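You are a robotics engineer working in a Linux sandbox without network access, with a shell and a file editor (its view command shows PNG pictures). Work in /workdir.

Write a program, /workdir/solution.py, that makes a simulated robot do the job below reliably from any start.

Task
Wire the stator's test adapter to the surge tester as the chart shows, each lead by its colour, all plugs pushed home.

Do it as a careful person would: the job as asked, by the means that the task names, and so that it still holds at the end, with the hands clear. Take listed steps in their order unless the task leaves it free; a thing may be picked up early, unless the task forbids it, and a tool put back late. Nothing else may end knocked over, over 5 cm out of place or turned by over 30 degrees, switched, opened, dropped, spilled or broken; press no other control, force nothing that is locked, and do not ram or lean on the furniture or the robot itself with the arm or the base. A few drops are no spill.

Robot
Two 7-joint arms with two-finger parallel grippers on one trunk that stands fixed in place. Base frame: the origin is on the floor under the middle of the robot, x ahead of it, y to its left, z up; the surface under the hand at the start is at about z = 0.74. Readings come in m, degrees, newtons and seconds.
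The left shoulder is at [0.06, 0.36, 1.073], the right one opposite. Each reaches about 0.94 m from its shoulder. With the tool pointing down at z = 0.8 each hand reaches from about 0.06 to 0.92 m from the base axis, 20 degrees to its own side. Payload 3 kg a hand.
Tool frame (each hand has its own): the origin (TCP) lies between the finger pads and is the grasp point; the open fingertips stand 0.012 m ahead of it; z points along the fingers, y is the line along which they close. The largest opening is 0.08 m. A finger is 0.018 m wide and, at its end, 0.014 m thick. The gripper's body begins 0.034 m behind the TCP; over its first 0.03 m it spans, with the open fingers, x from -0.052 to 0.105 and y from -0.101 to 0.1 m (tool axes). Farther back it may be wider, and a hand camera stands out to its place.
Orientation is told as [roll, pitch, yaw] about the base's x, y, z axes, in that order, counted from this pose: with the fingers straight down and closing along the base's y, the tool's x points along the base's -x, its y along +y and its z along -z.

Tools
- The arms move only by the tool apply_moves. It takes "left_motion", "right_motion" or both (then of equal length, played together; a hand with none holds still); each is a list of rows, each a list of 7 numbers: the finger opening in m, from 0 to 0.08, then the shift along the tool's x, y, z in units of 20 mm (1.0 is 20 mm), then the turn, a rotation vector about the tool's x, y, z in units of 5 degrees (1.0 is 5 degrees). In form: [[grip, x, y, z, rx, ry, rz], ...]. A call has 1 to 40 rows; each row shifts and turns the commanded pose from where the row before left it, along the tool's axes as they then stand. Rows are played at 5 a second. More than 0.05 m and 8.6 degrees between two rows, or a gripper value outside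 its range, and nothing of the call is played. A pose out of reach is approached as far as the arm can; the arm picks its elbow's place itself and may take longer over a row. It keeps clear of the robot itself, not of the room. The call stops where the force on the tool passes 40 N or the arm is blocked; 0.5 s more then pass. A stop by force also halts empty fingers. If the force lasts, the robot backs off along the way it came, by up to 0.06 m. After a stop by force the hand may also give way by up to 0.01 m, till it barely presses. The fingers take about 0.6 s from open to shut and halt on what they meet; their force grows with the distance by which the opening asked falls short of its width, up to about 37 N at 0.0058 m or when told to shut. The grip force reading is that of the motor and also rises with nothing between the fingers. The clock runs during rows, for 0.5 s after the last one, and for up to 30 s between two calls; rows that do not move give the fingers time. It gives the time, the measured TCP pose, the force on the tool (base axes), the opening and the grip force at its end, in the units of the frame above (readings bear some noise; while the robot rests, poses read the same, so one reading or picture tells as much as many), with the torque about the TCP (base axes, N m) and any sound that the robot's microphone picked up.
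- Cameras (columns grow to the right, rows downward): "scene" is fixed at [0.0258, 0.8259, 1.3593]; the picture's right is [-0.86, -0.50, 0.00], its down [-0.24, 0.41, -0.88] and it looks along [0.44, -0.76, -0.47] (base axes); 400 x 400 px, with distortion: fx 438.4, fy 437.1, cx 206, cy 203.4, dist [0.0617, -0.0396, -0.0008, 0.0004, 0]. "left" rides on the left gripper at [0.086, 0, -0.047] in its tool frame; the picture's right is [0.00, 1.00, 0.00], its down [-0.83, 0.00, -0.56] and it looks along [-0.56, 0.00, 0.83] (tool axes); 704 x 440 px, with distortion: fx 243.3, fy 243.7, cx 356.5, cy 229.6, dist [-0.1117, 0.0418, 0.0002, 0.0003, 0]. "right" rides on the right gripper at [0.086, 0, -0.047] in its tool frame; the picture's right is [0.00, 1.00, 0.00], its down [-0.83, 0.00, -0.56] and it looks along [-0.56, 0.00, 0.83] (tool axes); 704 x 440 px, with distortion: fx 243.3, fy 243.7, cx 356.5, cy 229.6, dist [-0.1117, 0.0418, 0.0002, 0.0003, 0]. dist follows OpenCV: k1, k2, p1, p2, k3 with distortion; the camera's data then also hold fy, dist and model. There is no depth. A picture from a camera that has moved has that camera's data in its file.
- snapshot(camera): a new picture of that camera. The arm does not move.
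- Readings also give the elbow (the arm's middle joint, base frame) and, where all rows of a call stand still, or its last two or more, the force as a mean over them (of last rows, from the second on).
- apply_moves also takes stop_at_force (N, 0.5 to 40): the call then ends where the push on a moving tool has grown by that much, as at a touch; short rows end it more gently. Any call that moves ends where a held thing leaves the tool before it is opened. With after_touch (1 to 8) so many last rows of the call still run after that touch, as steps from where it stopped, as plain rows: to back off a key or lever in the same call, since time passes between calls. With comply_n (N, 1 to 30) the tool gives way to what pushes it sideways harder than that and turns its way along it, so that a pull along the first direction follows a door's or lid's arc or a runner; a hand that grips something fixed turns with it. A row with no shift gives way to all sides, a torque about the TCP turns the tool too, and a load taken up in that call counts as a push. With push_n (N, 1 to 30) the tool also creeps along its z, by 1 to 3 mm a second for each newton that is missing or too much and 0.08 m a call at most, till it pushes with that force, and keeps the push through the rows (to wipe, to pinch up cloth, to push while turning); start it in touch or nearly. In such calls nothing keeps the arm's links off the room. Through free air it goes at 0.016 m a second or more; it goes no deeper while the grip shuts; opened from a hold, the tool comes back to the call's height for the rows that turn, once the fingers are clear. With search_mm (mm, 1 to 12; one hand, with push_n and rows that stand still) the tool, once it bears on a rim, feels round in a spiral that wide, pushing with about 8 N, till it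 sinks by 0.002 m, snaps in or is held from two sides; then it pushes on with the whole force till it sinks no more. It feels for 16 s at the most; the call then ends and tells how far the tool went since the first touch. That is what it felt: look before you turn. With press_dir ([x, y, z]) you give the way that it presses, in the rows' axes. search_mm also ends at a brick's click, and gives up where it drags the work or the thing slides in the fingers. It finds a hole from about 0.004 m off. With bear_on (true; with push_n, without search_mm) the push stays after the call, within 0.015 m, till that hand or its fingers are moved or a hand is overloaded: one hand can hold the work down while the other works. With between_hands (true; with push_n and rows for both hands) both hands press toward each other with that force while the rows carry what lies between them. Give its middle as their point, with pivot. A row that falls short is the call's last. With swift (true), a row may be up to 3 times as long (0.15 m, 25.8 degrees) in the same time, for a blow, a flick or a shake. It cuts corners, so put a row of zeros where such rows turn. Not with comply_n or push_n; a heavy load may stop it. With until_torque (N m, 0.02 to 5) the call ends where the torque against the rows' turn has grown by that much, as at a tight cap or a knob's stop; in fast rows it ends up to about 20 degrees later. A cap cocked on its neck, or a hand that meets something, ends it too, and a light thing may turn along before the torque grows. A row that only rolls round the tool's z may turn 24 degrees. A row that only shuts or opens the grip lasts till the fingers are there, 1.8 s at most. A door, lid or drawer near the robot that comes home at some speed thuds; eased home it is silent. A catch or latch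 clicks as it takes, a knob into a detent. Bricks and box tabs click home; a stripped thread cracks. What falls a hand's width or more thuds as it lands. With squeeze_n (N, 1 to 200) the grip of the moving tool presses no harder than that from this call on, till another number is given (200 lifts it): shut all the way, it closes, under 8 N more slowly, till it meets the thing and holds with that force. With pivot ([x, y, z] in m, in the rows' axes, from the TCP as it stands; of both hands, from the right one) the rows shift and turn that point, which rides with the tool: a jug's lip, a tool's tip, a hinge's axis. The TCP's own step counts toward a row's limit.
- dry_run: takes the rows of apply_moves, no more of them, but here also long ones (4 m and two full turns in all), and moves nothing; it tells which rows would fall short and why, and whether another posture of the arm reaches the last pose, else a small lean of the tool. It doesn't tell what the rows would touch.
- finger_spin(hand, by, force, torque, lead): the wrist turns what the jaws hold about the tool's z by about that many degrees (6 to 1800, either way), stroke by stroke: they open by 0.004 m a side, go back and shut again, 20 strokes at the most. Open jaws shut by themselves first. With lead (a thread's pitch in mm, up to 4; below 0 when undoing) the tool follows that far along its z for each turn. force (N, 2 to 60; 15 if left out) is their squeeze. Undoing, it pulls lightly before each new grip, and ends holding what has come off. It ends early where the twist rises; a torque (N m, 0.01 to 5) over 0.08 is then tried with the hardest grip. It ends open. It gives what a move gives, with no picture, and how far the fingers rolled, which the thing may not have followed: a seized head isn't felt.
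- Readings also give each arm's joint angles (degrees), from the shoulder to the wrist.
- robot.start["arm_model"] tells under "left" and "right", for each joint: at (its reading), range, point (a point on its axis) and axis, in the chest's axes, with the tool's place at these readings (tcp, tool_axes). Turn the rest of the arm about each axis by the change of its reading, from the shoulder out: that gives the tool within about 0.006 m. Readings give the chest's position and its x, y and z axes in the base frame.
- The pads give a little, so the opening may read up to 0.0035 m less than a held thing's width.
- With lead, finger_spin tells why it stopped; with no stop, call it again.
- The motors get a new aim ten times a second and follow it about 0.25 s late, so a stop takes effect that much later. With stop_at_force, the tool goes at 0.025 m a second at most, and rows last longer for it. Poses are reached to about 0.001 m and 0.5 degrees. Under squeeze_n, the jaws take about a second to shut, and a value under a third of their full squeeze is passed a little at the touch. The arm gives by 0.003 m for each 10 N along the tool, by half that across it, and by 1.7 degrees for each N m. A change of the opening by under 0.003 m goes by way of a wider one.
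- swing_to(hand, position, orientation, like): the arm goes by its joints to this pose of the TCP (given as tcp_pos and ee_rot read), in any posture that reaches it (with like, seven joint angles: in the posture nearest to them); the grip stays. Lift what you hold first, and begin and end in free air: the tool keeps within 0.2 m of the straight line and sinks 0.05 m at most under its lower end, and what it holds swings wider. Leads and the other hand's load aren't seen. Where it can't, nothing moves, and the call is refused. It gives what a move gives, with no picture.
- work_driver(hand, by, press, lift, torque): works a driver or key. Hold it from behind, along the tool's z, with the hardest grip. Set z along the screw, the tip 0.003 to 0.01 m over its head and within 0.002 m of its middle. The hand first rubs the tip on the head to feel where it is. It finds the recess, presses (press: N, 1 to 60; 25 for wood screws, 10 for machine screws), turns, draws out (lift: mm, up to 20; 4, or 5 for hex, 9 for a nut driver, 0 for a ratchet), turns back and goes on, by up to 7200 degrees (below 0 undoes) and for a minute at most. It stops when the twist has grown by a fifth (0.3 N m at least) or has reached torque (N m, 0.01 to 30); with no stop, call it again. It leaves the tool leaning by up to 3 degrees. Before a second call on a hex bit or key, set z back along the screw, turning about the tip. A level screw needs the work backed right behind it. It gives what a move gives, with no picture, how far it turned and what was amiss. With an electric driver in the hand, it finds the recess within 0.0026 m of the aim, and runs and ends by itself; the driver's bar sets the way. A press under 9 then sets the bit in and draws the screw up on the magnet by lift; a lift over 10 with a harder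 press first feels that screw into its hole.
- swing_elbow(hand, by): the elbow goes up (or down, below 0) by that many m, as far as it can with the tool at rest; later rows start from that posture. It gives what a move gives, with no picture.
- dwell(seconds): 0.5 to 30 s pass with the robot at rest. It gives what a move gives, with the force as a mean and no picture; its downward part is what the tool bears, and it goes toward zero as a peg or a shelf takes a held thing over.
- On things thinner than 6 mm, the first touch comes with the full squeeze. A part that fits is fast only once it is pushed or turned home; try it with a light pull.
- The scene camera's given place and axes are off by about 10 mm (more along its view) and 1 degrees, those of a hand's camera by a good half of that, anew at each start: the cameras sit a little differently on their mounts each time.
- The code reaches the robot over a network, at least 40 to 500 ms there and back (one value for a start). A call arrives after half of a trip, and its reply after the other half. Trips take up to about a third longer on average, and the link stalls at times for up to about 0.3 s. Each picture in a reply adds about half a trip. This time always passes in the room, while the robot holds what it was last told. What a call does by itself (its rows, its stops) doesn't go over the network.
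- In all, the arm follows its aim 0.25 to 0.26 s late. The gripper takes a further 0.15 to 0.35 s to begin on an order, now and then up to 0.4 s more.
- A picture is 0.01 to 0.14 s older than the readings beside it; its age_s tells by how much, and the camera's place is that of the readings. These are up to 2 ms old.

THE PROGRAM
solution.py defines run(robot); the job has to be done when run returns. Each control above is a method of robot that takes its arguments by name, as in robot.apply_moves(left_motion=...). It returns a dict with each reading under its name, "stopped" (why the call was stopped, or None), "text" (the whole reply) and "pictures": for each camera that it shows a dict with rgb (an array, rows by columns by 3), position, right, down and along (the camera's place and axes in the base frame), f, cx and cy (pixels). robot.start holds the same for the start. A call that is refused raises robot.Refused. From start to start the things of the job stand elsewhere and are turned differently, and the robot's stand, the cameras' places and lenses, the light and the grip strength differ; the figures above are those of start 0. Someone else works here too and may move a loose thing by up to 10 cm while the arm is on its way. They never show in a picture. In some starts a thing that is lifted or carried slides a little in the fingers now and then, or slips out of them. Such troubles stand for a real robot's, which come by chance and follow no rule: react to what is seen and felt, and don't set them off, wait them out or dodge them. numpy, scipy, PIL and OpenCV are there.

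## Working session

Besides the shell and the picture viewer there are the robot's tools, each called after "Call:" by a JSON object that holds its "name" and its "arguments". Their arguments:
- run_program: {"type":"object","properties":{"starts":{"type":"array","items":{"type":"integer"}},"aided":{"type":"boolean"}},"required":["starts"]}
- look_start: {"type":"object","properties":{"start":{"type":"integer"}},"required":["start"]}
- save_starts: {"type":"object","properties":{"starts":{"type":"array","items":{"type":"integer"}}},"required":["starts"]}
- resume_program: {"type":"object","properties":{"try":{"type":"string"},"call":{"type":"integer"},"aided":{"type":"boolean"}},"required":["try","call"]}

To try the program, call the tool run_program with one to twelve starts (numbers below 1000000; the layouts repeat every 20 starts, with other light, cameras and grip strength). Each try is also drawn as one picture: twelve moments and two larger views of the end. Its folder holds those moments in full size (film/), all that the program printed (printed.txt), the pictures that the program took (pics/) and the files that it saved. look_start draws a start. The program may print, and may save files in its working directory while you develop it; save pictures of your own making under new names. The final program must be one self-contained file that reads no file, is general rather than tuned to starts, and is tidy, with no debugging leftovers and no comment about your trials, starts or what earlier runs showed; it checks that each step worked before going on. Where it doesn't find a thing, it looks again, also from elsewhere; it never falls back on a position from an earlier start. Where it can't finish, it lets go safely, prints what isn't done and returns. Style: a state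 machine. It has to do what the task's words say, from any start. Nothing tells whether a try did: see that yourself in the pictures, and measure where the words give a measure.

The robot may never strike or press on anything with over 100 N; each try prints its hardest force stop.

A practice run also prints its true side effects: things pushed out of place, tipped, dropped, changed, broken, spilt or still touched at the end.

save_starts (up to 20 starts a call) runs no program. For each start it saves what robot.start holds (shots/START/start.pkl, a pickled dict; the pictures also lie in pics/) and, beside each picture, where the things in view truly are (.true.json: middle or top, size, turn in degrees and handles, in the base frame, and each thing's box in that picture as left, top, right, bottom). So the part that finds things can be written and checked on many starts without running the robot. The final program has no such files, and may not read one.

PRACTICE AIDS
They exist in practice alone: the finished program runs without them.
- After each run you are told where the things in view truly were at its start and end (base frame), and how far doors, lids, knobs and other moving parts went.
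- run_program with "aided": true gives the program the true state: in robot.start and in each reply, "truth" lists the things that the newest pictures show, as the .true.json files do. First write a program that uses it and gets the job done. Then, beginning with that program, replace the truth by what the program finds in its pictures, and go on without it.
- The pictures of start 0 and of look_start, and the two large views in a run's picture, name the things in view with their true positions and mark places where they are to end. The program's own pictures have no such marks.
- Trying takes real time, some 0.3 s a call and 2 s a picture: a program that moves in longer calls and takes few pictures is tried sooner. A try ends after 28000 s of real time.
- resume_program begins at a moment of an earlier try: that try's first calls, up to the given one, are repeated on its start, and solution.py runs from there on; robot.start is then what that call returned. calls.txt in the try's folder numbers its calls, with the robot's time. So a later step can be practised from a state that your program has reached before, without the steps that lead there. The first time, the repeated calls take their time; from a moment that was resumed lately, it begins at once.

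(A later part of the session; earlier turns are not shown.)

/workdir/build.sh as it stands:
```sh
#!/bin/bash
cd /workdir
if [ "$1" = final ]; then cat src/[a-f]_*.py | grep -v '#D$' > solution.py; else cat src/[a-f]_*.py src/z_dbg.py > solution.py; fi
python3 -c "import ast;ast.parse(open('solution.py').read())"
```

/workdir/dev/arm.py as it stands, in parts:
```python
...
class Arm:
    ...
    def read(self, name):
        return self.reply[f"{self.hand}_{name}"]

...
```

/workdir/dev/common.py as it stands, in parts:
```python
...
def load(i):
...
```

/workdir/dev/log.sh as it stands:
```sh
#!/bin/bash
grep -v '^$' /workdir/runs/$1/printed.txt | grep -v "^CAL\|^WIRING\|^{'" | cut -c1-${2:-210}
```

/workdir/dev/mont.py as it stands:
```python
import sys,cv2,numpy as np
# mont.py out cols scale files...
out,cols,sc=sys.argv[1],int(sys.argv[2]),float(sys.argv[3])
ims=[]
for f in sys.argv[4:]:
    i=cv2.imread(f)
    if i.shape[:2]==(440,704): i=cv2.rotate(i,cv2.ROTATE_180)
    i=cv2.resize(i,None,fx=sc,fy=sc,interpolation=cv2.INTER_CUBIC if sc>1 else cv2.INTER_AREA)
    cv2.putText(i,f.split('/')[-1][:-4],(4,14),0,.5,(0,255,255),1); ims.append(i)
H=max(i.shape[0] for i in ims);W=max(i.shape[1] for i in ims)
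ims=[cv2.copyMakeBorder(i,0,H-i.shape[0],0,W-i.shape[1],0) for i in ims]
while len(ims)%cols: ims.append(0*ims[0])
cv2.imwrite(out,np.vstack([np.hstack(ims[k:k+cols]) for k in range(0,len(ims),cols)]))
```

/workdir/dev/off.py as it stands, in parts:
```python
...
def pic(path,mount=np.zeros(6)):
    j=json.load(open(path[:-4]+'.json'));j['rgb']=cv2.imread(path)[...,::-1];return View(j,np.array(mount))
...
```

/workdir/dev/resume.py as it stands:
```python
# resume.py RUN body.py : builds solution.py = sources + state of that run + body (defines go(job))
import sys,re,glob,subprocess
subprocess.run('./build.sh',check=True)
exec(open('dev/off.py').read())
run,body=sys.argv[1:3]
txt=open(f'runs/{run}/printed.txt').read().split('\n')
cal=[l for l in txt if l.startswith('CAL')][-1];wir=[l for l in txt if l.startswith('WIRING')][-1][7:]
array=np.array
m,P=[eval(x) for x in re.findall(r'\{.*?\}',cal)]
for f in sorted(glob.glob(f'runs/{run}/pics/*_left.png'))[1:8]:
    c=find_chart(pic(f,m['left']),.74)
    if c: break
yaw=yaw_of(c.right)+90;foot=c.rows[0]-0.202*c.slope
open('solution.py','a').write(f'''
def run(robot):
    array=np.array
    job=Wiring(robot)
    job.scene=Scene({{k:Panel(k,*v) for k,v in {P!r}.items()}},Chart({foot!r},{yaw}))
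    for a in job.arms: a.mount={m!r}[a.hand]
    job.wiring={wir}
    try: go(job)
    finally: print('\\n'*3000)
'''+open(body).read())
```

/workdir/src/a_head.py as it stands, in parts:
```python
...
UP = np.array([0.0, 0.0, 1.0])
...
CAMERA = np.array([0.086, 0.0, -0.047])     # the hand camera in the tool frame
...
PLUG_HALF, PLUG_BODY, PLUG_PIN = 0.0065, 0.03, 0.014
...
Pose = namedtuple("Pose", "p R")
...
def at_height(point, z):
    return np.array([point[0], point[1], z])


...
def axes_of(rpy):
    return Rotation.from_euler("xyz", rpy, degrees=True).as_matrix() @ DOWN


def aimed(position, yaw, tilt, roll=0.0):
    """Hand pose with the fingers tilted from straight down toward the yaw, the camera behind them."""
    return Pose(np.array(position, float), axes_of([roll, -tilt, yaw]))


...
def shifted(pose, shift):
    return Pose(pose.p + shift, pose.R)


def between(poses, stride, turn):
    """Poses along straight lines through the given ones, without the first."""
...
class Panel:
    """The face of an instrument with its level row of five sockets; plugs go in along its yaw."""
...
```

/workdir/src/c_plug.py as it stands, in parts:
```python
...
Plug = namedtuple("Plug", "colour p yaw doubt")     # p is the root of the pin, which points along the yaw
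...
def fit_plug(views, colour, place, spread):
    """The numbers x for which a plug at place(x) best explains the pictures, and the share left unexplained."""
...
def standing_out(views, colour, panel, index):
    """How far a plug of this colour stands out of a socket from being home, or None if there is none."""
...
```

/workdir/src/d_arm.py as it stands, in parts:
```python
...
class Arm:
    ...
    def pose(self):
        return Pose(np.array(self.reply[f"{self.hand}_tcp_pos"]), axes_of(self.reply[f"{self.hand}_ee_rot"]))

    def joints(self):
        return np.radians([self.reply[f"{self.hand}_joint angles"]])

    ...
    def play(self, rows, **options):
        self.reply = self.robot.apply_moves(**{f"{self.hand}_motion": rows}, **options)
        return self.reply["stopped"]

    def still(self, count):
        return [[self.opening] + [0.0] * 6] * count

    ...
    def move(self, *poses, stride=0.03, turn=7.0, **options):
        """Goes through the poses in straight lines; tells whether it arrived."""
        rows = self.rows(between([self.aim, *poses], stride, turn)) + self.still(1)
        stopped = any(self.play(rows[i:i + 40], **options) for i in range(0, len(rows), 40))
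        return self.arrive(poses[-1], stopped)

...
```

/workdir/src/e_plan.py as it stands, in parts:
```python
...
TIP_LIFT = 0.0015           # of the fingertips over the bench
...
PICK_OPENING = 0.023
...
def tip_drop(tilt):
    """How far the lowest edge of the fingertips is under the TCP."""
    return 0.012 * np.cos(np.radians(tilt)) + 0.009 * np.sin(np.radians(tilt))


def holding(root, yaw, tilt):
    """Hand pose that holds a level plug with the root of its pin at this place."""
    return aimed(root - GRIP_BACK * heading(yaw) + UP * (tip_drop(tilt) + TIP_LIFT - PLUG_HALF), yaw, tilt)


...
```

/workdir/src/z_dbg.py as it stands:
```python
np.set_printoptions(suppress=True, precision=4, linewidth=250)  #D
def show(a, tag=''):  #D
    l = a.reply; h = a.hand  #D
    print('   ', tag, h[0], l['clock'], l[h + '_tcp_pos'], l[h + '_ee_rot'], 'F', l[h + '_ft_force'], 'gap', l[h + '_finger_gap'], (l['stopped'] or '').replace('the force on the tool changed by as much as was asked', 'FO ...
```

```bash
cd /workdir && dev/log.sh 011_start30 200 | grep -n -B3 -A1 "no way down"
```

```text
48-    ra:0.80/33/3 ba:0.93/87/3 gt:1.34/0/1 ga:1.60/81/3
49-PICK right red adapter 20
50-    close r(0.530 -0.418 -86 0.01)
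51:TROUBLE no way down to the plug
52-SURVEY 9 365.8 g(0.465 0.232 88 0.02) g(0.502 -0.506 -85 0.02) r(0.531 -0.418 -86 0.02) b(0.524 -0.505 -81 0.02)
53-    ba:0.93/87/3 ra:0.94/32/3 gt:1.34/0/1 ga:1.60/81/3
54-PICK right blue adapter 20
55-    close b(0.523 -0.504 -82 0.01)
56:TROUBLE no way down to the plug
57-SURVEY 10 389.2 g(0.465 0.231 88 0.02) g(0.502 -0.506 -85 0.02) r(0.531 -0.418 -86 0.02) b(0.524 -0.504 -81 0.03)
--
85-    ba:1.14/0/3 ga:1.25/31/3
86-PICK right blue adapter 20
87-    close b(0.523 -0.502 -81 0.01)
88:TROUBLE no way down to the plug
89-SURVEY 15 552.9 g(0.497 -0.447 -80 0.02) b(0.523 -0.502 -81 0.02)
```

```bash
cd /workdir && awk '($2>343 && $2<366) || ($2>368 && $2<390)' runs/011_start30/calls.txt | tr '\n' ';'; cat > /tmp/e1.py <<'E'
def go(J):
    arm=J.right
    print(arm.pose(),arm.joints()*57.3)
    plug=Plug('red',np.array([0.530,-0.418,0.746]),-86,0)
    grasp=holding(plug.p,plug.yaw,20)
    arm.opening=PICK_OPENING
    rows=arm.rows(between([arm.aim,shifted(grasp,0.017*UP)],0.03,7))
    print(J.robot.dry_run(right_motion=rows)['text'])
    print(arm.move(shifted(grasp,0.017*UP)),grasp.p);print(robot_text(arm))
    arm.play(arm.still(3));print(robot_text(arm))
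    print(J.robot.start['arm_model']['right']['range'])
def robot_text(a): return '\n'.join(l for l in a.reply['text'].split('\n') if not l.startswith(('left','chest')))
E
python3 dev/resume.py 011_start30 /tmp/e1.py
```

```text
146 346.8 s apply_moves;147 348.5 s apply_moves;148 352.4 s apply_moves;149 352.7 s snapshot;150 354.5 s apply_moves;151 355.8 s apply_moves;152 357.3 s apply_moves;153 360.9 s apply_moves;154 361.1 s snapshot;155 365.8 s apply_moves;157 372.2 s apply_moves;158 376.0 s apply_moves;159 376.2 s snapshot;160 378.1 s apply_moves;161 379.4 s apply_moves;162 380.9 s apply_moves;163 384.5 s apply_moves;164 384.7 s snapshot;165 389.2 s apply_moves;166 389.4 s snapshot;
```

Call:
{"name": "resume_program", "arguments": {"try": "011_start30", "call": 149}}

```text
start 30: the program ran to its end; ended at 356 s after 3 calls; force stops 0; side effects: none; picture: runs/015_start30/film.png
truly, at the start (base frame, m): red test lead middle [0.642, -0.149, 0.743]; red plug middle [0.673, 0.149, 0.746], turned 178.0 degrees; red plug middle [0.611, -0.446, 0.746], turned -86.0 degrees; yellow test lead middle [0.606, -0.006, 0.743]; yellow plug middle [0.571, 0.29, 0.746], turned -66.0 degrees; yellow plug middle [0.631, -0.3, 0.747], turned -91.0 degrees; blue test lead middle [0.505, -0.198, 0.743]; blue plug middle [0.434, 0.096, 0.746], turned -49.0 degrees; blue plug middle [0.547, -0.499, 0.746], turned 111.0 degrees; green test lead middle [0.483, -0.137, 0.742]; green plug middle [0.465, 0.218, 0.746], turned -111.0 degrees; green plug middle [0.502, -0.492, 0.746], turned 171.0 degrees
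truly, at the end (base frame, m): red test lead middle [0.541, -0.109, 0.751]; red plug middle [0.672, 0.11, 0.79], turned 14.0 degrees; red plug middle [0.53, -0.405, 0.746], turned 47.0 degrees; yellow test lead middle [0.532, -0.051, 0.759]; yellow plug middle [0.672, 0.065, 0.79], turned -7.0 degrees; yellow plug middle [0.672, -0.22, 0.79], turned 113.0 degrees; blue test lead middle [0.528, -0.197, 0.753]; blue plug middle [0.672, 0.02, 0.79], turned 109.0 degrees; blue plug middle [0.522, -0.491, 0.746], turned 157.0 degrees; green test lead middle [0.467, -0.138, 0.742]; green plug middle [0.465, 0.219, 0.746], turned 61.0 degrees; green plug middle [0.501, -0.492, 0.746], turned 130.0 degrees
```

```bash
cd /workdir && dev/log.sh 015_start30 400
```

```text
Pose(p=array([ 0.5277, -0.3867,  0.8452]), R=array([[-0.0737,  0.9968,  0.0303],
       [ 0.9368,  0.0796, -0.3407],
       [-0.342 ,  0.0033, -0.9397]])) [[-91.3067 -73.7054 101.8075 138.0102  72.6053  55.1041  45.3033]]
every row is in reach
True [ 0.528  -0.3901  0.7554]
clock: 354.4
right_tcp_pos: [0.528, -0.388, 0.772]
right_ee_rot: [-0.1, -20.1, -85.9]
right_ft_force: [-0.4, 0.3, -0.1]
right_wrist_torque: [0.0, -0.02, -0.03]
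right_finger_gap: 0.0232
right_grip_force: 0.1
right_joint angles: [-96.0, -77.3, 111.9, 134.4, 80.6, 50.3, 45.0]
right_elbow: [0.168, -0.0566, 1.1114]
right joints allow a turn about the tool's z of: [70.0, -330.0]
clock: 355.7
right_tcp_pos: [0.528, -0.3878, 0.772]
right_ee_rot: [-0.1, -20.0, -85.9]
right_ft_force: [-0.6, -0.1, 0.3]
right_mean force: [0.12, 0.05, 0.26]
right_wrist_torque: [-0.02, 0.01, -0.01]
right_finger_gap: 0.0232
right_grip_force: 0.0
right_joint angles: [-96.0, -77.3, 111.9, 134.4, 80.7, 50.3, 45.0]
right_elbow: [0.1686, -0.0559, 1.1139]
right joints allow a turn about the tool's z of: [70.0, -330.0]
[[-164.0, 164.0], [-99.0, 99.0], [-164.0, 164.0], [6.0, 174.0], [-164.0, 164.0], [-33.0, 179.0], [-209.0, 119.0]]
```

```bash
cd /workdir && dev/log.sh 011_start30 170 | grep "PICK\|touched\|shut\|carried\|pushed\|searched\|TROUBLE"
```

```text
PICK right blue tester 28
    shut r 172.8 [0.4385, 0.0817, 0.7557] [0.1, -27.8, 106.9] F [-0.5, 0.6, 0.3] gap 0.0122  
    carried r 181.8 [0.6316, 0.0179, 0.797] [0.3, -28.0, -0.3] F [-0.3, -0.1, 0.0] gap 0.0121  
    pushed short 14.6 r 185.6 [0.6424, 0.0203, 0.8003] [0.3, -28.0, -0.4] F [-2.5, -0.8, 1.0] gap 0.0121 stopped in row 9 (right hand): FORCE 
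    searched short 0.6 r 198.5 [0.6564, 0.0193, 0.801] [-0.6, -27.2, 0.4] F [-2.1, 0.6, -1.7] gap 0.0121 stopped in row 5 (right hand): it sank and bears again, or is hel
PICK left yellow tester 28
    shut l 229.1 [0.5666, 0.2752, 0.7552] [0.2, -28.2, 72.0] F [0.1, 0.0, 0.6] gap 0.012  
    carried l 236.9 [0.6322, 0.0643, 0.7968] [-0.2, -28.0, 0.3] F [-0.2, 0.9, -0.3] gap 0.012  
    pushed short 1.0 l 243.3 [0.6555, 0.0651, 0.7977] [0.0, -27.7, 0.1] F [-3.2, 1.6, 0.0] gap 0.012 stopped in row 22 (left hand): FORCE ['heard: snap']
PICK right yellow adapter 20
    touched r 270.1 [0.5394, -0.2847, 0.7583] [0.0, -20.1, -92.9] F [-0.7, -0.3, 1.1] gap 0.0227 stopped in row 12 (right hand): FORCE 
    shut r 272.9 [0.54, -0.2838, 0.7583] [0.0, -20.1, -92.9] F [0.3, 0.1, -0.5] gap 0.0121  
    carried r 280.5 [0.633, -0.2205, 0.8016] [0.1, -19.8, -0.4] F [0.0, -0.4, -0.5] gap 0.0121  
    pushed short -1.4 r 287.0 [0.6573, -0.2199, 0.8019] [-0.1, -20.1, 0.0] F [-0.4, 0.8, 2.8] gap 0.0121 stopped in row 22 (right hand): FORCE ['heard: snap']
PICK left red tester 28
    touched l 313.5 [0.5418, 0.1319, 0.755] [0.1, -28.1, 72.6] F [-0.2, 0.1, 0.0] gap 0.0228 stopped in row 13 (left hand): FORCE 
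    shut l 316.3 [0.542, 0.1318, 0.7561] [0.1, -28.1, 72.6] F [0.5, -1.0, 0.4] gap 0.0124  
    carried l 323.2 [0.6318, 0.1107, 0.7996] [-0.1, -28.0, 0.1] F [-0.3, 0.3, -0.3] gap 0.0123  
    pushed short 2.9 l 329.2 [0.6541, 0.11, 0.7992] [0.0, -27.9, 0.3] F [-1.4, 2.3, -0.7] gap 0.0123 stopped in row 19 (left hand): FORCE ['heard: snap']
PICK right red adapter 20
TROUBLE no way down to the plug
PICK right blue adapter 20
TROUBLE no way down to the plug
PICK right red adapter 20
    touched r 404.6 [0.5285, -0.3885, 0.7586] [0.5, -20.1, -86.4] F [0.0, 0.3, 0.6] gap 0.023 stopped in row 12 (right hand): FORCE 
    shut r 407.4 [0.5282, -0.3881, 0.7595] [0.5, -20.1, -86.9] F [-0.6, -0.3, 0.4] gap 0.012  
    carried r 415.6 [0.6322, -0.175, 0.8028] [0.0, -20.0, -0.4] F [0.1, -0.9, 0.3] gap 0.0119  
    pushed short 1.1 r 421.7 [0.6557, -0.1752, 0.8031] [0.0, -19.5, -0.1] F [-0.6, 0.9, -0.5] gap 0.0119 stopped in row 20 (right hand): FORCE ['heard: snap']
PICK right blue adapter 20
    touched r 448.3 [0.5187, -0.4751, 0.7673] [0.2, -19.8, -81.5] F [-0.1, -0.1, 0.0] gap 0.0231 stopped in row 5 (right hand): FORCE 
TROUBLE something lies under the fingers
PICK right blue adapter 20
    touched r 475.1 [0.519, -0.4745, 0.7671] [0.1, -20.1, -81.0] F [-0.7, -0.2, -0.1] gap 0.0229 stopped in row 7 (right hand): FORCE 
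TROUBLE something lies under the fingers
PICK left green tester 28
    shut l 503.1 [0.4638, 0.2022, 0.7558] [0.1, -28.1, 87.7] F [0.8, 0.8, 1.2] gap 0.012  
    carried l 511.0 [0.6322, 0.153, 0.7984] [-0.2, -27.9, 0.0] F [0.9, 0.3, 0.3] gap 0.012  
    pushed short 1.6 l 517.1 [0.6551, 0.1546, 0.799] [-0.2, -27.8, -0.1] F [-1.6, -1.6, 0.1] gap 0.012 stopped in row 20 (left hand): FORCE ['heard: snap']
PICK right blue adapter 20
TROUBLE no way down to the plug
PICK right green adapter 20
    touched r 567.8 [0.491, -0.418, 0.7581] [0.1, -19.9, -80.4] F [-1.3, 0.3, 1.4] gap 0.0229 stopped in row 13 (right hand): FORCE 
    shut r 570.6 [0.491, -0.4177, 0.7586] [0.1, -19.9, -80.4] F [-0.1, 0.6, 0.3] gap 0.0121  
    carried r 578.2 [0.633, -0.3552, 0.8026] [-0.1, -20.1, -0.2] F [-0.3, 0.5, -0.1] gap 0.0121  
    pushed short -0.2 r 584.8 [0.656, -0.3549, 0.802] [0.0, -19.7, 0.0] F [-1.0, 0.5, -0.3] gap 0.0121 stopped in row 23 (right hand): FORCE ['heard: snap']
PICK right blue adapter 20
    shut r 613.2 [0.5189, -0.4735, 0.7553] [0.5, -20.2, -77.1] F [-0.5, -0.1, 0.6] gap 0.012  
    carried r 621.2 [0.6335, -0.2648, 0.798] [0.0, -20.5, 0.1] F [0.7, -0.9, -0.3] gap 0.0119  
    pushed short 12.6 r 625.2 [0.6428, -0.2656, 0.7988] [0.0, -20.3, 0.1] F [-2.3, 0.2, 0.5] gap 0.0119 stopped in row 10 (right hand): FORCE 
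    searched short 5.1 r 633.4 [0.6503, -0.265, 0.796] [-0.3, -19.7, 0.1] F [0.3, -0.2, -0.4] gap 0.0119 stopped in row 5 (right hand): it sank and bears again, or is hel
TROUBLE the plug did not go home
PICK right blue adapter 20
    shut r 667.8 [0.6063, -0.2694, 0.7568] [0.0, -20.1, 13.9] F [0.0, 0.3, 0.5] gap 0.0122  
    carried r 672.0 [0.6313, -0.2659, 0.8015] [0.2, -20.0, -0.3] F [0.8, -0.3, -0.4] gap 0.0122  
    pushed short 12.7 r 676.2 [0.6449, -0.2644, 0.7994] [0.3, -19.6, -0.3] F [-2.2, -0.9, 0.4] gap 0.0122 stopped in row 11 (right hand): FORCE 
    searched short 5.4 r 684.3 [0.6522, -0.266, 0.8027] [0.5, -19.5, 0.4] F [-0.8, 0.9, -1.2] gap 0.0122 stopped in row 5 (right hand): it sank and bears again, or is hel
TROUBLE the plug did not go home
PICK right blue adapter 20
    shut r 716.5 [0.6062, -0.2685, 0.756] [0.1, -19.9, 18.7] F [0.1, 0.0, 0.1] gap 0.012  
    carried r 720.7 [0.6316, -0.2667, 0.7997] [-0.1, -20.2, 0.2] F [-0.2, -0.2, -1.2] gap 0.012  
    pushed short 12.2 r 725.2 [0.6451, -0.2642, 0.7987] [-0.2, -19.8, 0.2] F [-1.7, 0.1, 1.0] gap 0.012 stopped in row 12 (right hand): FORCE 
    searched short 5.2 r 732.6 [0.6521, -0.2649, 0.8025] [-0.3, -19.0, -0.2] F [-0.7, 0.2, 0.0] gap 0.012 stopped in row 5 (right hand): it sank and bears again, or is he
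TROUBLE the plug did not go home
PICK right blue adapter 20
    shut r 765.6 [0.6059, -0.2665, 0.7555] [0.2, -20.1, 16.9] F [0.2, 0.3, 0.7] gap 0.0126  
    carried r 769.8 [0.6319, -0.2668, 0.7985] [0.1, -20.1, -0.1] F [-0.3, -0.1, -0.1] gap 0.0126  
    pushed short 4.1 r 775.5 [0.6529, -0.2651, 0.8007] [0.0, -20.4, -0.1] F [-2.4, -1.1, 2.5] gap 0.0125 stopped in row 18 (right hand): FORCE 
    searched short 3.4 r 793.9 [0.6536, -0.2643, 0.7982] [3.2, -17.0, -1.9] F [-7.1, -1.9, -1.8] gap 0.0125  ['the right tool went since the first touch: [0.0005, 0.0004,
```

```bash
cd /workdir && grep snapshot runs/011_start30/calls.txt | awk '($2>170 && $2<183) || ($2>612 && $2<622)|| ($2>667 && $2<673) || ($2>765)' | tr '\n' ';'; echo; ls runs/011_start30/pics/*.png | sed 's/.*\///;s/.png//' | tr '\n' ' '; grep -n snapshot runs/011_start30/calls.txt | awk '{print NR":"$2}' | tr '\n' ' '
```

```text
71 173.0 s snapshot;73 182.0 s snapshot;267 613.3 s snapshot;269 621.4 s snapshot;290 668.0 s snapshot;292 672.2 s snapshot;333 765.8 s snapshot;335 770.0 s snapshot;343 799.2 s snapshot;345 802.0 s snapshot;347 806.7 s snapshot;350 813.8 s snapshot;352 816.0 s snapshot;355 827.1 s snapshot;357 829.5 s snapshot;
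000_left 000_right 000_scene 006_left 009_left 011_left 014_left 016_left 019_left 021_left 025_right 029_right 031_right 034_right 036_right 039_right 041_left 052_right 055_left 067_right 070_left 080_right 083_left 087_right 091_right 094_right 103_right 105_right 108_left 112_left 117_left 120_left 126_left 129_left 131_right 135_right 140_right 143_right 149_right 151_right 154_left 157_left 163_left 165_left 172_left 174_left 176_right 181_right 186_right 188_left 192_right 197_right 199_left 203_right 208_right 210_right 217_right 219_right 221_left 225_right 231_right 233_left 238_right 244_right 246_left 251_left 255_left 257_left 264_left 266_left 268_right 271_right 278_right 280_left 283_right 288_right 291_right 297_right 299_right 301_left 304_right 309_right 311_right 322_right 325_left 329_right 333_right 335_right 346_right 348_left 351_right 355_right 358_right 368_right 371_left 375_right 379_right 381_right 390_right 392_right 394_left 397_left 399_left 402_right 404_right 1:9.9 2:14.0 3:17.1 4:20.3 5:23.1 6:26.4 7:30.6 8:43.0 9:49.3 10:52.4 11:55.2 12:59.4 13:64.2 14:69.0 15:94.5 16:99.2 17:122.6 18:127.3 19:151.2 20:155.9 21:165.9 22:173.0 23:182.0 24:203.3 25:207.4 26:212.1 27:222.3 28:229.3 29:237.1 30:248.6 31:251.3 32:254.9 33:265.2 34:273.1 35:280.7 36:291.9 37:294.9 38:299.6 39:308.1 40:316.4 41:323.4 42:334.1 43:336.9 44:340.5 45:352.7 46:361.1 47:366.0 48:376.2 49:384.7 50:389.4 51:399.6 52:407.6 53:415.8 54:427.0 55:430.0 56:434.7 57:444.8 58:454.9 59:459.6 60:471.2 61:481.7 62:486.6 63:496.3 64:503.2 65:511.2 66:522.0 67:524.8 68:528.5 69:538.4 70:548.4 71:553.0 72:562.6 73:570.8 74:578.4 75:589.4 76:592.1 77:596.7 78:606.2 79:613.3 80:621.4 81:644.3 82:650.6 83:661.1 84:668.0 85:672.2 86:695.8 87:700.5 88:709.7 89:716.7 90:720.9 91:743.8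 92:750.2 93:758.9 94:765.8 95:770.0 96:799.2 97:802.0 98:806.7 99:813.8 100:816.0 101:827.1 102:829.5 
```

```bash
cd /workdir && cat > dev/crop.py <<'E'
# crop.py out cols scale x0 y0 x1 y1 files (hand pictures, turned upright)
import sys,cv2,numpy as np
out,cols,sc=sys.argv[1],int(sys.argv[2]),float(sys.argv[3]);x0,y0,x1,y1=map(int,sys.argv[4:8])
ims=[]
for f in sys.argv[8:]:
    i=cv2.rotate(cv2.imread(f),cv2.ROTATE_180)[y0:y1,x0:x1]
    i=cv2.resize(i,None,fx=sc,fy=sc,interpolation=cv2.INTER_CUBIC)
    cv2.putText(i,f.split('/')[-1][:-4],(4,14),0,.5,(0,255,255),1); ims.append(i)
while len(ims)%cols: ims.append(0*ims[0])
cv2.imwrite(out,np.vstack([np.hstack(ims[k:k+cols]) for k in range(0,len(ims),cols)]))
E
python3 dev/crop.py /tmp/m.png 4 2 260 40 440 230 runs/011_start30/pics/{091,094,309,311,333,335,379,381}_right.png
```

```text
(no output)
```

View /tmp/m.png

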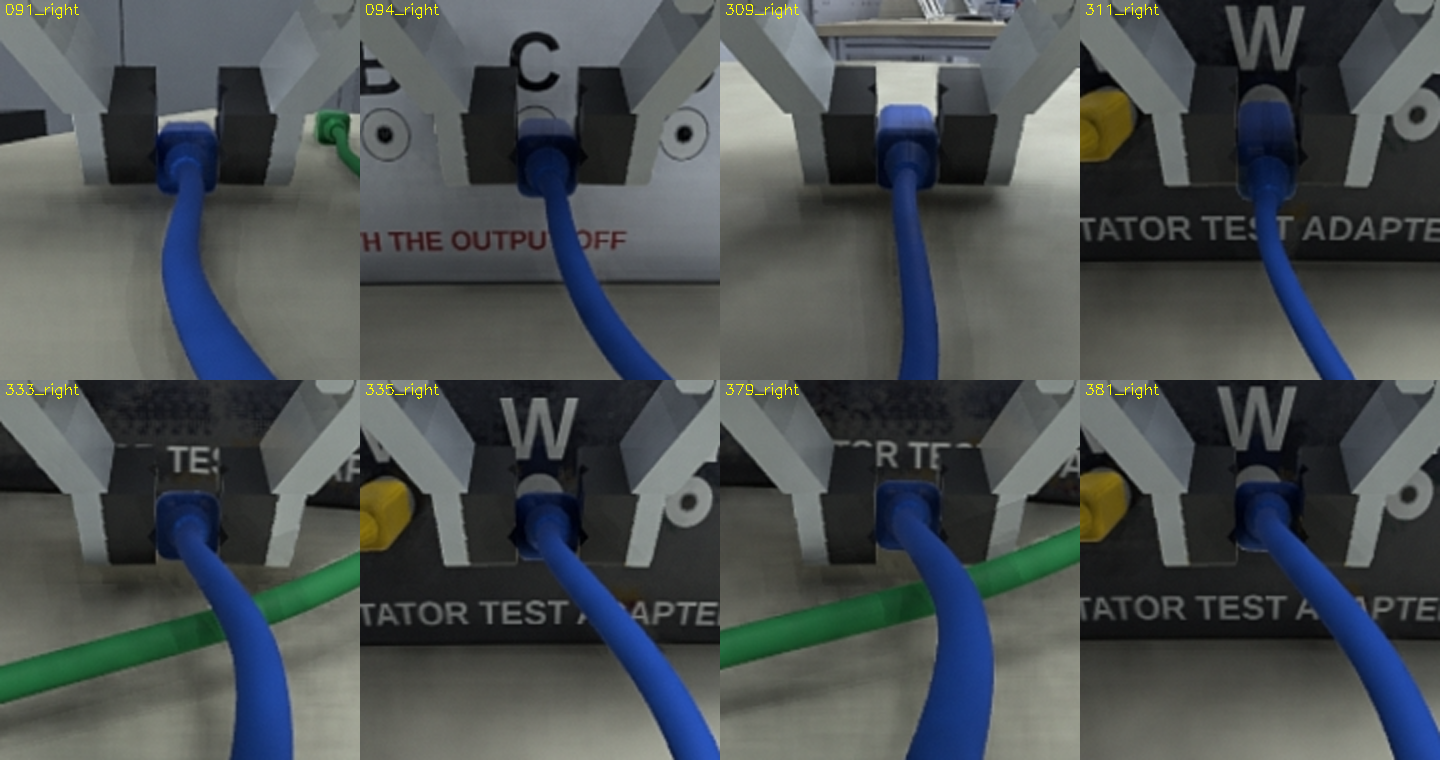

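```bash
cd /workdir && ./build.sh && cat > dev/held.py <<'E'
exec(open('dev/off.py').read())
import re,sys
array=np.array
def held(view,colour,hand,tilt):
    fwd=hand.R@[-np.cos(np.radians(tilt)),0,np.sin(np.radians(tilt))];up=np.cross(fwd,hand.R[:,1])
    grip=hand.p+0.005*fwd-up*(tip_drop(tilt)+TIP_LIFT-PLUG_HALF)
    out=[]
    for p0 in (0,-12,12):
        def place(x):
            R=np.column_stack([fwd,hand.R[:,1],up])@Rotation.from_euler('y',-(x[3]+p0),degrees=True).as_matrix()
            return Pose(grip+x[0]*fwd+x[1]*hand.R[:,1]+x[2]*up+0.023*R[:,0],R)
        x,m=fit_plug([view],colour,place,np.array([0.004,0.002,0.004,10]))
        P=place(x);tip=P.p+0.014*P.R[:,0]-(grip+0.037*fwd)
        out.append((m,1000*x[:3],x[3]+p0,1000*tip@up))
    return out
for run in sys.argv[1:]:
    txt=open(f'runs/{run}/printed.txt').read().split('\n')
    m=eval(re.findall(r'\{.*?\}',[l for l in txt if l.startswith('CAL')][-1])[0])
    snaps=[float(l.split()[1]) for l in open(f'runs/{run}/calls.txt') if 'snapshot' in l]
    pics=sorted(glob.glob(f'runs/{run}/pics/*.png'))[3:]
    for i,l in enumerate(txt):
        if l.startswith('PICK'): _,hand,colour,kind,tilt=l.split()
        w=l.split()
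        if w and w[0] in('shut','carried') and w[1]!='again':
            t=float(w[2]);k=np.argmin(abs(np.array(snaps)-t-0.15));v=pic(pics[k],m[hand])
            p,r=[eval(x) for x in re.findall(r'\[.*?\]',l)[:2]]
            o=held(v,colour,Pose(np.array(p),axes_of(r)),float(tilt))
            print(pics[k][-13:-4],colour[0],kind[0],w[0][0],' | '.join('%.3f x%4.1f y%4.1f z%4.1f p%5.1f tip%5.1f'%(a,*b,c,d) for a,b,c,d in o), txt[i+1].split()[2] if w[0]=='carried' else 'z%.1f'%(1000*(p[2]-0.7395-tip_drop(float(tilt))-TIP_LIFT)))
E
python3 dev/held.py 011_start30
```

```text
091_right b t s 0.133 x 2.5 y 0.4 z-2.2 p  9.8 tip  4.1 | 0.157 x-0.3 y 0.5 z 0.8 p-17.2 tip-10.1 | 0.159 x 3.1 y 0.4 z-3.3 p 12.9 tip  5.0 z-0.1
094_right b t c 0.135 x 5.3 y-0.1 z-0.8 p  5.7 tip  2.9 | 0.152 x 1.9 y 0.1 z-0.2 p-13.7 tip -9.0 | 0.154 x 5.1 y-0.1 z-1.1 p  6.6 tip  3.2 14.6
/117_left y t s 0.164 x 0.1 y 0.8 z-2.3 p  9.3 tip  3.6 | 0.165 x-3.3 y 0.5 z 0.6 p-15.8 tip -9.5 | 0.189 x 1.2 y 0.9 z-2.8 p 10.5 tip  3.9 z-0.6
/120_left y t c 0.188 x 5.8 y-0.3 z-0.2 p  0.1 tip -0.1 | 0.178 x 6.8 y-0.3 z-0.6 p-16.5 tip-11.1 | 0.185 x10.3 y-0.1 z-2.3 p  6.5 tip  1.9 1.0
140_right y a s 0.097 x 7.4 y-0.4 z-5.5 p  5.0 tip -2.3 | 0.093 x 7.3 y-0.4 z-5.3 p  4.3 tip -2.5 | 0.114 x 7.5 y-0.4 z-6.5 p  8.2 tip -1.2 z2.9
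143_right y a c 0.060 x 3.2 y 0.3 z-4.6 p  4.5 tip -1.7 | 0.162 x 0.7 y 0.3 z-2.9 p-30.6 tip-21.7 | 0.079 x 3.0 y 0.3 z-5.3 p  6.7 tip -0.9 -1.4
/163_left r t s 0.114 x 0.3 y 0.6 z 0.8 p -0.9 tip  0.2 | 0.189 x 1.6 y 0.7 z 0.0 p-16.3 tip-10.4 | 0.166 x 2.9 y 1.1 z-3.9 p 13.2 tip  4.6 z0.3
/165_left r t c 0.131 x 4.6 y 0.4 z-0.1 p -3.0 tip -2.0 | 0.137 x 5.8 y 0.4 z-0.8 p-13.4 tip -9.4 | 0.208 x12.0 y-0.1 z-4.5 p  9.9 tip  1.9 2.9
208_right r a s 0.060 x 8.9 y-0.6 z-6.3 p  5.1 tip -3.0 | 0.161 x 6.1 y-0.6 z-3.7 p-29.6 tip-22.0 | 0.078 x 8.7 y-0.6 z-7.0 p  7.6 tip -2.1 z4.1
210_right r a c 0.048 x 7.0 y 0.1 z-5.9 p  5.2 tip -2.5 | 0.048 x 7.0 y 0.1 z-5.9 p  5.1 tip -2.6 | 0.065 x 6.8 y 0.1 z-6.5 p  7.4 tip -1.8 1.1
/255_left g t s 0.136 x 3.3 y 0.7 z-2.6 p 10.9 tip  4.3 | 0.157 x-0.3 y 0.5 z 0.6 p-16.4 tip -9.8 | 0.161 x 5.1 y 0.8 z-3.6 p 13.5 tip  5.1 z-0.0
/257_left g t c 0.157 x 3.9 y 0.3 z 0.3 p -3.0 tip -1.6 | 0.163 x 6.4 y 0.2 z-0.5 p-14.0 tip -9.5 | 0.227 x17.7 y-0.4 z-6.4 p 15.1 tip  3.3 1.6
288_right g a s 0.066 x 9.7 y-0.3 z-6.0 p  5.8 tip -2.2 | 0.064 x 9.6 y-0.3 z-5.8 p  5.4 tip -2.3 | 0.088 x 9.1 y-0.3 z-6.8 p  8.7 tip -1.1 z3.2
291_right g a c 0.086 x 7.8 y 0.2 z-5.5 p  5.3 tip -2.0 | 0.084 x 7.8 y 0.2 z-5.4 p  5.2 tip -2.1 | 0.113 x 8.9 y 0.3 z-6.7 p  8.6 tip -1.2 -0.2
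309_right b a s 0.081 x 6.5 y-0.1 z-2.6 p  7.5 tip  2.2 | 0.069 x 6.7 y-0.1 z-2.2 p  6.1 tip  1.7 | 0.109 x 6.7 y-0.1 z-4.0 p 11.7 tip  3.5 z-0.1
311_right b a c 0.055 x 7.7 y 0.3 z-3.8 p 13.8 tip  5.0 | 0.085 x 8.1 y 0.2 z-4.3 p 15.2 tip  5.5 | 0.056 x 7.8 y 0.3 z-3.9 p 14.0 tip  5.1 12.6
333_right b a s 0.211 x-1.0 y 0.4 z 1.7 p -4.8 tip -1.4 | 0.192 x 0.0 y 0.5 z 2.2 p-22.3 tip-11.8 | 0.211 x-1.0 y 0.4 z 1.7 p -4.8 tip -1.4 z1.4
335_right b a c 0.244 x-3.9 y-0.0 z 1.9 p -5.2 tip -1.5 | 0.201 x-4.9 y 0.2 z 3.2 p-14.9 tip -6.4 | 0.237 x-3.6 y-0.0 z 1.9 p -5.4 tip -1.6 12.7
355_right b a s 0.232 x-2.4 y 0.0 z 3.6 p -4.6 tip  0.7 | 0.185 x-1.7 y 0.2 z 4.3 p-17.0 tip -6.6 | 0.264 x-2.7 y 0.0 z 3.7 p -4.5 tip  0.8 z0.6
358_right b a c 0.228 x-3.0 y-0.0 z 4.7 p -8.6 tip -0.8 | 0.221 x-3.3 y 0.0 z 4.4 p-15.7 tip -5.6 | 0.229 x-3.0 y-0.0 z 4.7 p -8.6 tip -0.8 12.2
379_right b a s 0.232 x-4.0 y 0.1 z 4.4 p -4.7 tip  1.4 | 0.204 x-3.2 y 0.2 z 4.8 p-17.3 tip -6.2 | 0.247 x-4.4 y 0.0 z 4.4 p -4.6 tip  1.4 z0.1
381_right b a c 0.232 x-5.5 y 0.4 z 5.9 p-11.6 tip -1.5 | 0.232 x-5.5 y 0.4 z 5.6 p-15.8 tip -4.5 | 0.232 x-5.5 y 0.4 z 5.8 p-12.8 tip -2.4 4.1
```

```bash
cd /workdir && ./build.sh final && cat > dev/so.py <<'E'
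exec(open('dev/off.py').read())
import re,sys
array=np.array
for run in sys.argv[1:]:
    txt=open(f'runs/{run}/printed.txt').read().split('\n')
    m,P=[eval(x) for x in re.findall(r'\{.*?\}',[l for l in txt if l.startswith('CAL')][-1])]
    P={k:Panel(k,*v) for k,v in P.items()}
    W=eval([l for l in txt if l.startswith('WIRING')][-1][7:])
    pics=sorted(glob.glob(f'runs/{run}/pics/*.png'))[3:]
    for hand,kind in (('left','tester'),('right','adapter')):
      place=P[kind].centre-0.17*P[kind].inward-0.08*(1 if hand=='left' else -1)*P[kind].right
      cam=aimed(at_height(place,0.74+0.28),0,-10);cam=cam.p+cam.R@CAMERA
      fs=[f for f in pics if hand in f and np.linalg.norm(json.load(open(f[:-4]+'.json'))['position']-cam)<0.012]
      vs=[pic(f,m[hand]) for f in fs]
      for e,i in W.items():
        if e.kind==kind:
            t=time.time();o=[standing_out([v],e.colour,P[kind],i) for v in vs]
            print(run[-2:],e.colour[0],kind[0],' '.join('   -' if x is None else '%4.1f'%(1000*x) for x in o),'%.2fs'%((time.time()-t)/len(vs)))
    print(fs[-1])
E
python3 dev/so.py 010_start27 011_start21 011_start24 011_start30 011_start31
```

```text
Traceback (most recent call last):
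  File "<string>", line 1, in <module>
    import ast;ast.parse(open('solution.py').read())
               ~~~~~~~~~^^^^^^^^^^^^^^^^^^^^^^^^^^^^
IndentationError: expected an indented block after 'if' statement on line 1132
python3.13: can't open file '/workdir/dev/so.py': [Errno 2] No such file or directory
```

```bash
cd /workdir && sed -i "/print('      fit'/d" src/c_plug.py && ./build.sh && cat > dev/so.py <<'E'
exec(open('dev/off.py').read())
import re,sys
array=np.array
for run in sys.argv[1:]:
    txt=open(f'runs/{run}/printed.txt').read().split('\n')
    m,P=[eval(x) for x in re.findall(r'\{.*?\}',[l for l in txt if l.startswith('CAL')][-1])]
    P={k:Panel(k,*v) for k,v in P.items()}
    W=eval([l for l in txt if l.startswith('WIRING')][-1][7:])
    pics=sorted(glob.glob(f'runs/{run}/pics/*.png'))[3:]
    for hand,kind in (('left','tester'),('right','adapter')):
      place=P[kind].centre-0.17*P[kind].inward-0.08*(1 if hand=='left' else -1)*P[kind].right
      cam=aimed(at_height(place,0.74+0.28),0,-10);cam=cam.p+cam.R@CAMERA
      fs=[f for f in pics if hand in f and np.linalg.norm(json.load(open(f[:-4]+'.json'))['position']-cam)<0.012]
      vs=[pic(f,m[hand]) for f in fs]
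      for e,i in W.items():
        if e.kind==kind:
            t=time.time();o=[standing_out([v],e.colour,P[kind],i) for v in vs]
            print(run[-2:],e.colour[0],kind[0],' '.join('-' if x is None else '%.1f'%(1000*x) for x in o),'%.2fs'%((time.time()-t)/len(vs)))
      print(fs[-1])
E
python3 dev/so.py 010_start27 011_start21 011_start24 011_start30 011_start31
```

```text
27 r t - - 1.0 0.9 0.8 0.9 0.9 0.8 1.0 0.7 0.08s
27 y t - - - - 1.0 0.9 1.1 0.9 1.1 1.0 0.02s
27 b t - - - - - - - -0.1 -0.0 -0.1 0.01s
27 g t - - - - - - - - 1.7 1.2 0.01s
runs/010_start27/pics/242_left.png
27 r a - - - -0.6 -0.3 -0.5 0.0 -0.2 0.1 -0.5 0.09s
27 y a - - - - - -0.5 -0.1 0.1 0.6 0.1 0.02s
27 b a - - - - - - -0.2 0.1 0.0 -0.3 0.02s
27 g a - - - - - - - - - 0.3 0.00s
runs/010_start27/pics/240_right.png
21 r t - - - - - - - - - 0.3 0.5 0.6 0.06s
21 y t - - - - - 0.2 0.7 0.8 1.2 1.3 1.0 1.1 0.02s
21 b t - - - - - - - - -0.1 -0.5 -0.3 -0.6 0.02s
21 g t - - - - - - - - - - - 0.3 0.00s
runs/011_start21/pics/261_left.png
21 r a - - - - -0.5 -0.7 -1.0 -0.3 -0.7 -0.7 -0.6 -0.8 0.07s
21 y a - - - - - - - 0.2 -0.6 -0.2 -0.0 -0.5 0.01s
21 b a - - - - - - -0.6 -0.1 -0.4 -0.5 -0.4 -0.4 0.02s
21 g a - - - - - - - - - - 0.1 0.1 0.00s
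runs/011_start21/pics/263_right.png
24 r t - - - - - - - -0.6 -0.5 -0.2 0.0 0.06s
24 y t - - - - - - - - -0.3 -0.1 0.2 0.01s
24 b t - - - -1.2 -0.6 -0.7 -0.5 -1.1 -1.0 -0.7 -0.6 0.02s
24 g t - - - - - - - - - 0.1 0.4 0.01s
runs/011_start24/pics/256_left.png
24 r a - - - - - - 0.1 0.2 -0.1 0.1 0.4 0.06s
24 y a - - - - 0.3 0.3 0.5 0.7 0.7 1.5 1.1 0.02s
24 b a - - - - - 0.2 0.4 0.6 0.7 0.5 0.7 0.02s
24 g a - - - - - - - - - - 1.2 0.00s
runs/011_start24/pics/253_right.png
30 r t - - - - - - - 0.2 0.1 0.0 0.5 0.3 0.0 -0.1 0.7 -0.0 0.3 0.3 0.0 0.2 0.07s
30 y t - - - - - 0.6 0.8 1.1 0.3 0.4 0.7 0.6 1.0 0.5 1.0 0.5 0.9 0.9 0.4 0.5 0.02s
30 b t - - - - -0.8 -1.1 -1.1 -0.7 -0.8 -0.8 -0.8 -0.5 -0.6 -0.8 -0.4 -0.7 -0.4 -0.4 -0.5 -0.5 0.04s
30 g t - - - - - - - - - - - - - 0.4 0.7 0.5 0.3 0.5 0.2 0.7 0.01s
runs/011_start30/pics/394_left.png
30 r a - - - - - - - - - - -0.5 -0.7 -0.6 -0.2 -0.3 -0.4 0.1 -0.1 -0.1 -0.8 0.08s
30 y a - - - - - - 0.2 0.1 0.4 0.2 0.1 -0.1 0.3 0.3 0.1 -0.2 0.6 0.6 -0.1 -0.0 0.02s
30 b a - - - - - - - - - - - - - - - - - - - 5.8 0.00s
30 g a - - - - - - - - - - - - - - - 0.3 0.7 0.6 0.2 0.0 0.01s
runs/011_start30/pics/392_right.png
31 r t - - - - - - - - - - 0.6 1.2 0.8 0.7 0.6 0.1 1.0 1.0 0.8 0.8 0.6 0.4 0.07s
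31 y t - - - 1.0 0.7 0.6 0.9 1.1 0.6 0.6 1.0 1.0 1.0 0.9 1.0 0.4 1.1 1.1 0.9 1.2 0.6 0.6 0.03s
31 b t - - - - - -0.3 -0.0 0.3 0.0 -0.1 -0.1 0.3 0.3 -0.1 0.2 -0.3 0.2 0.1 0.1 0.3 -0.1 -0.1 0.03s
31 g t - - - - - - - - - - - - - - - - 1.3 1.9 1.6 1.4 1.3 1.4 0.01s
runs/011_start31/pics/363_left.png
31 r a - - - - - - - - - - - - - - - - - - - - - - 0.05s
31 y a - - - - 1.3 1.0 0.9 0.9 0.3 0.6 1.4 1.0 1.0 0.7 0.6 0.5 0.9 0.9 1.2 0.7 0.9 0.7 0.03s
31 b a - - - - - - - - - - - - - - - - - - - - - - 0.00s
31 g a - - - - - - - - - - - - - - - 1.4 1.8 1.3 1.6 1.4 2.1 1.4 0.01s
runs/011_start31/pics/361_right.png
```

```bash
cd /workdir && python3 dev/mont.py /tmp/m.png 2 0.8 runs/010_start27/pics/242_left.png runs/011_start21/pics/261_left.png runs/011_start24/pics/256_left.png runs/011_start30/pics/394_left.png; cat dev/t20.py
```

```text
exec(open('dev/off.py').read())
for i in range(20):
    J,V=setup(i);t2=time.time();o=[]
    for e,p in sorted(J.loose_ends(),key=J.urgency):
        if J.fitting_tilts(e,p):
            k=J.plan_pick(e,p);o.append(e.colour[0]+e.kind[0]+':'+(f'{k.arm.hand[0].upper()}{k.tilt}' if k else f'NONE{p.p[:2]}{p.yaw:.0f}'))
        else:
            k=J.plan_clearing(e,p);o.append(e.colour[0]+e.kind[0]+':'+(f's{np.linalg.norm(k.way[1].p-p.p)*100:.0f}' if k else 'NOSWEEP'))
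    print(i,*o,'t %.1f'%(time.time()-t2))
```

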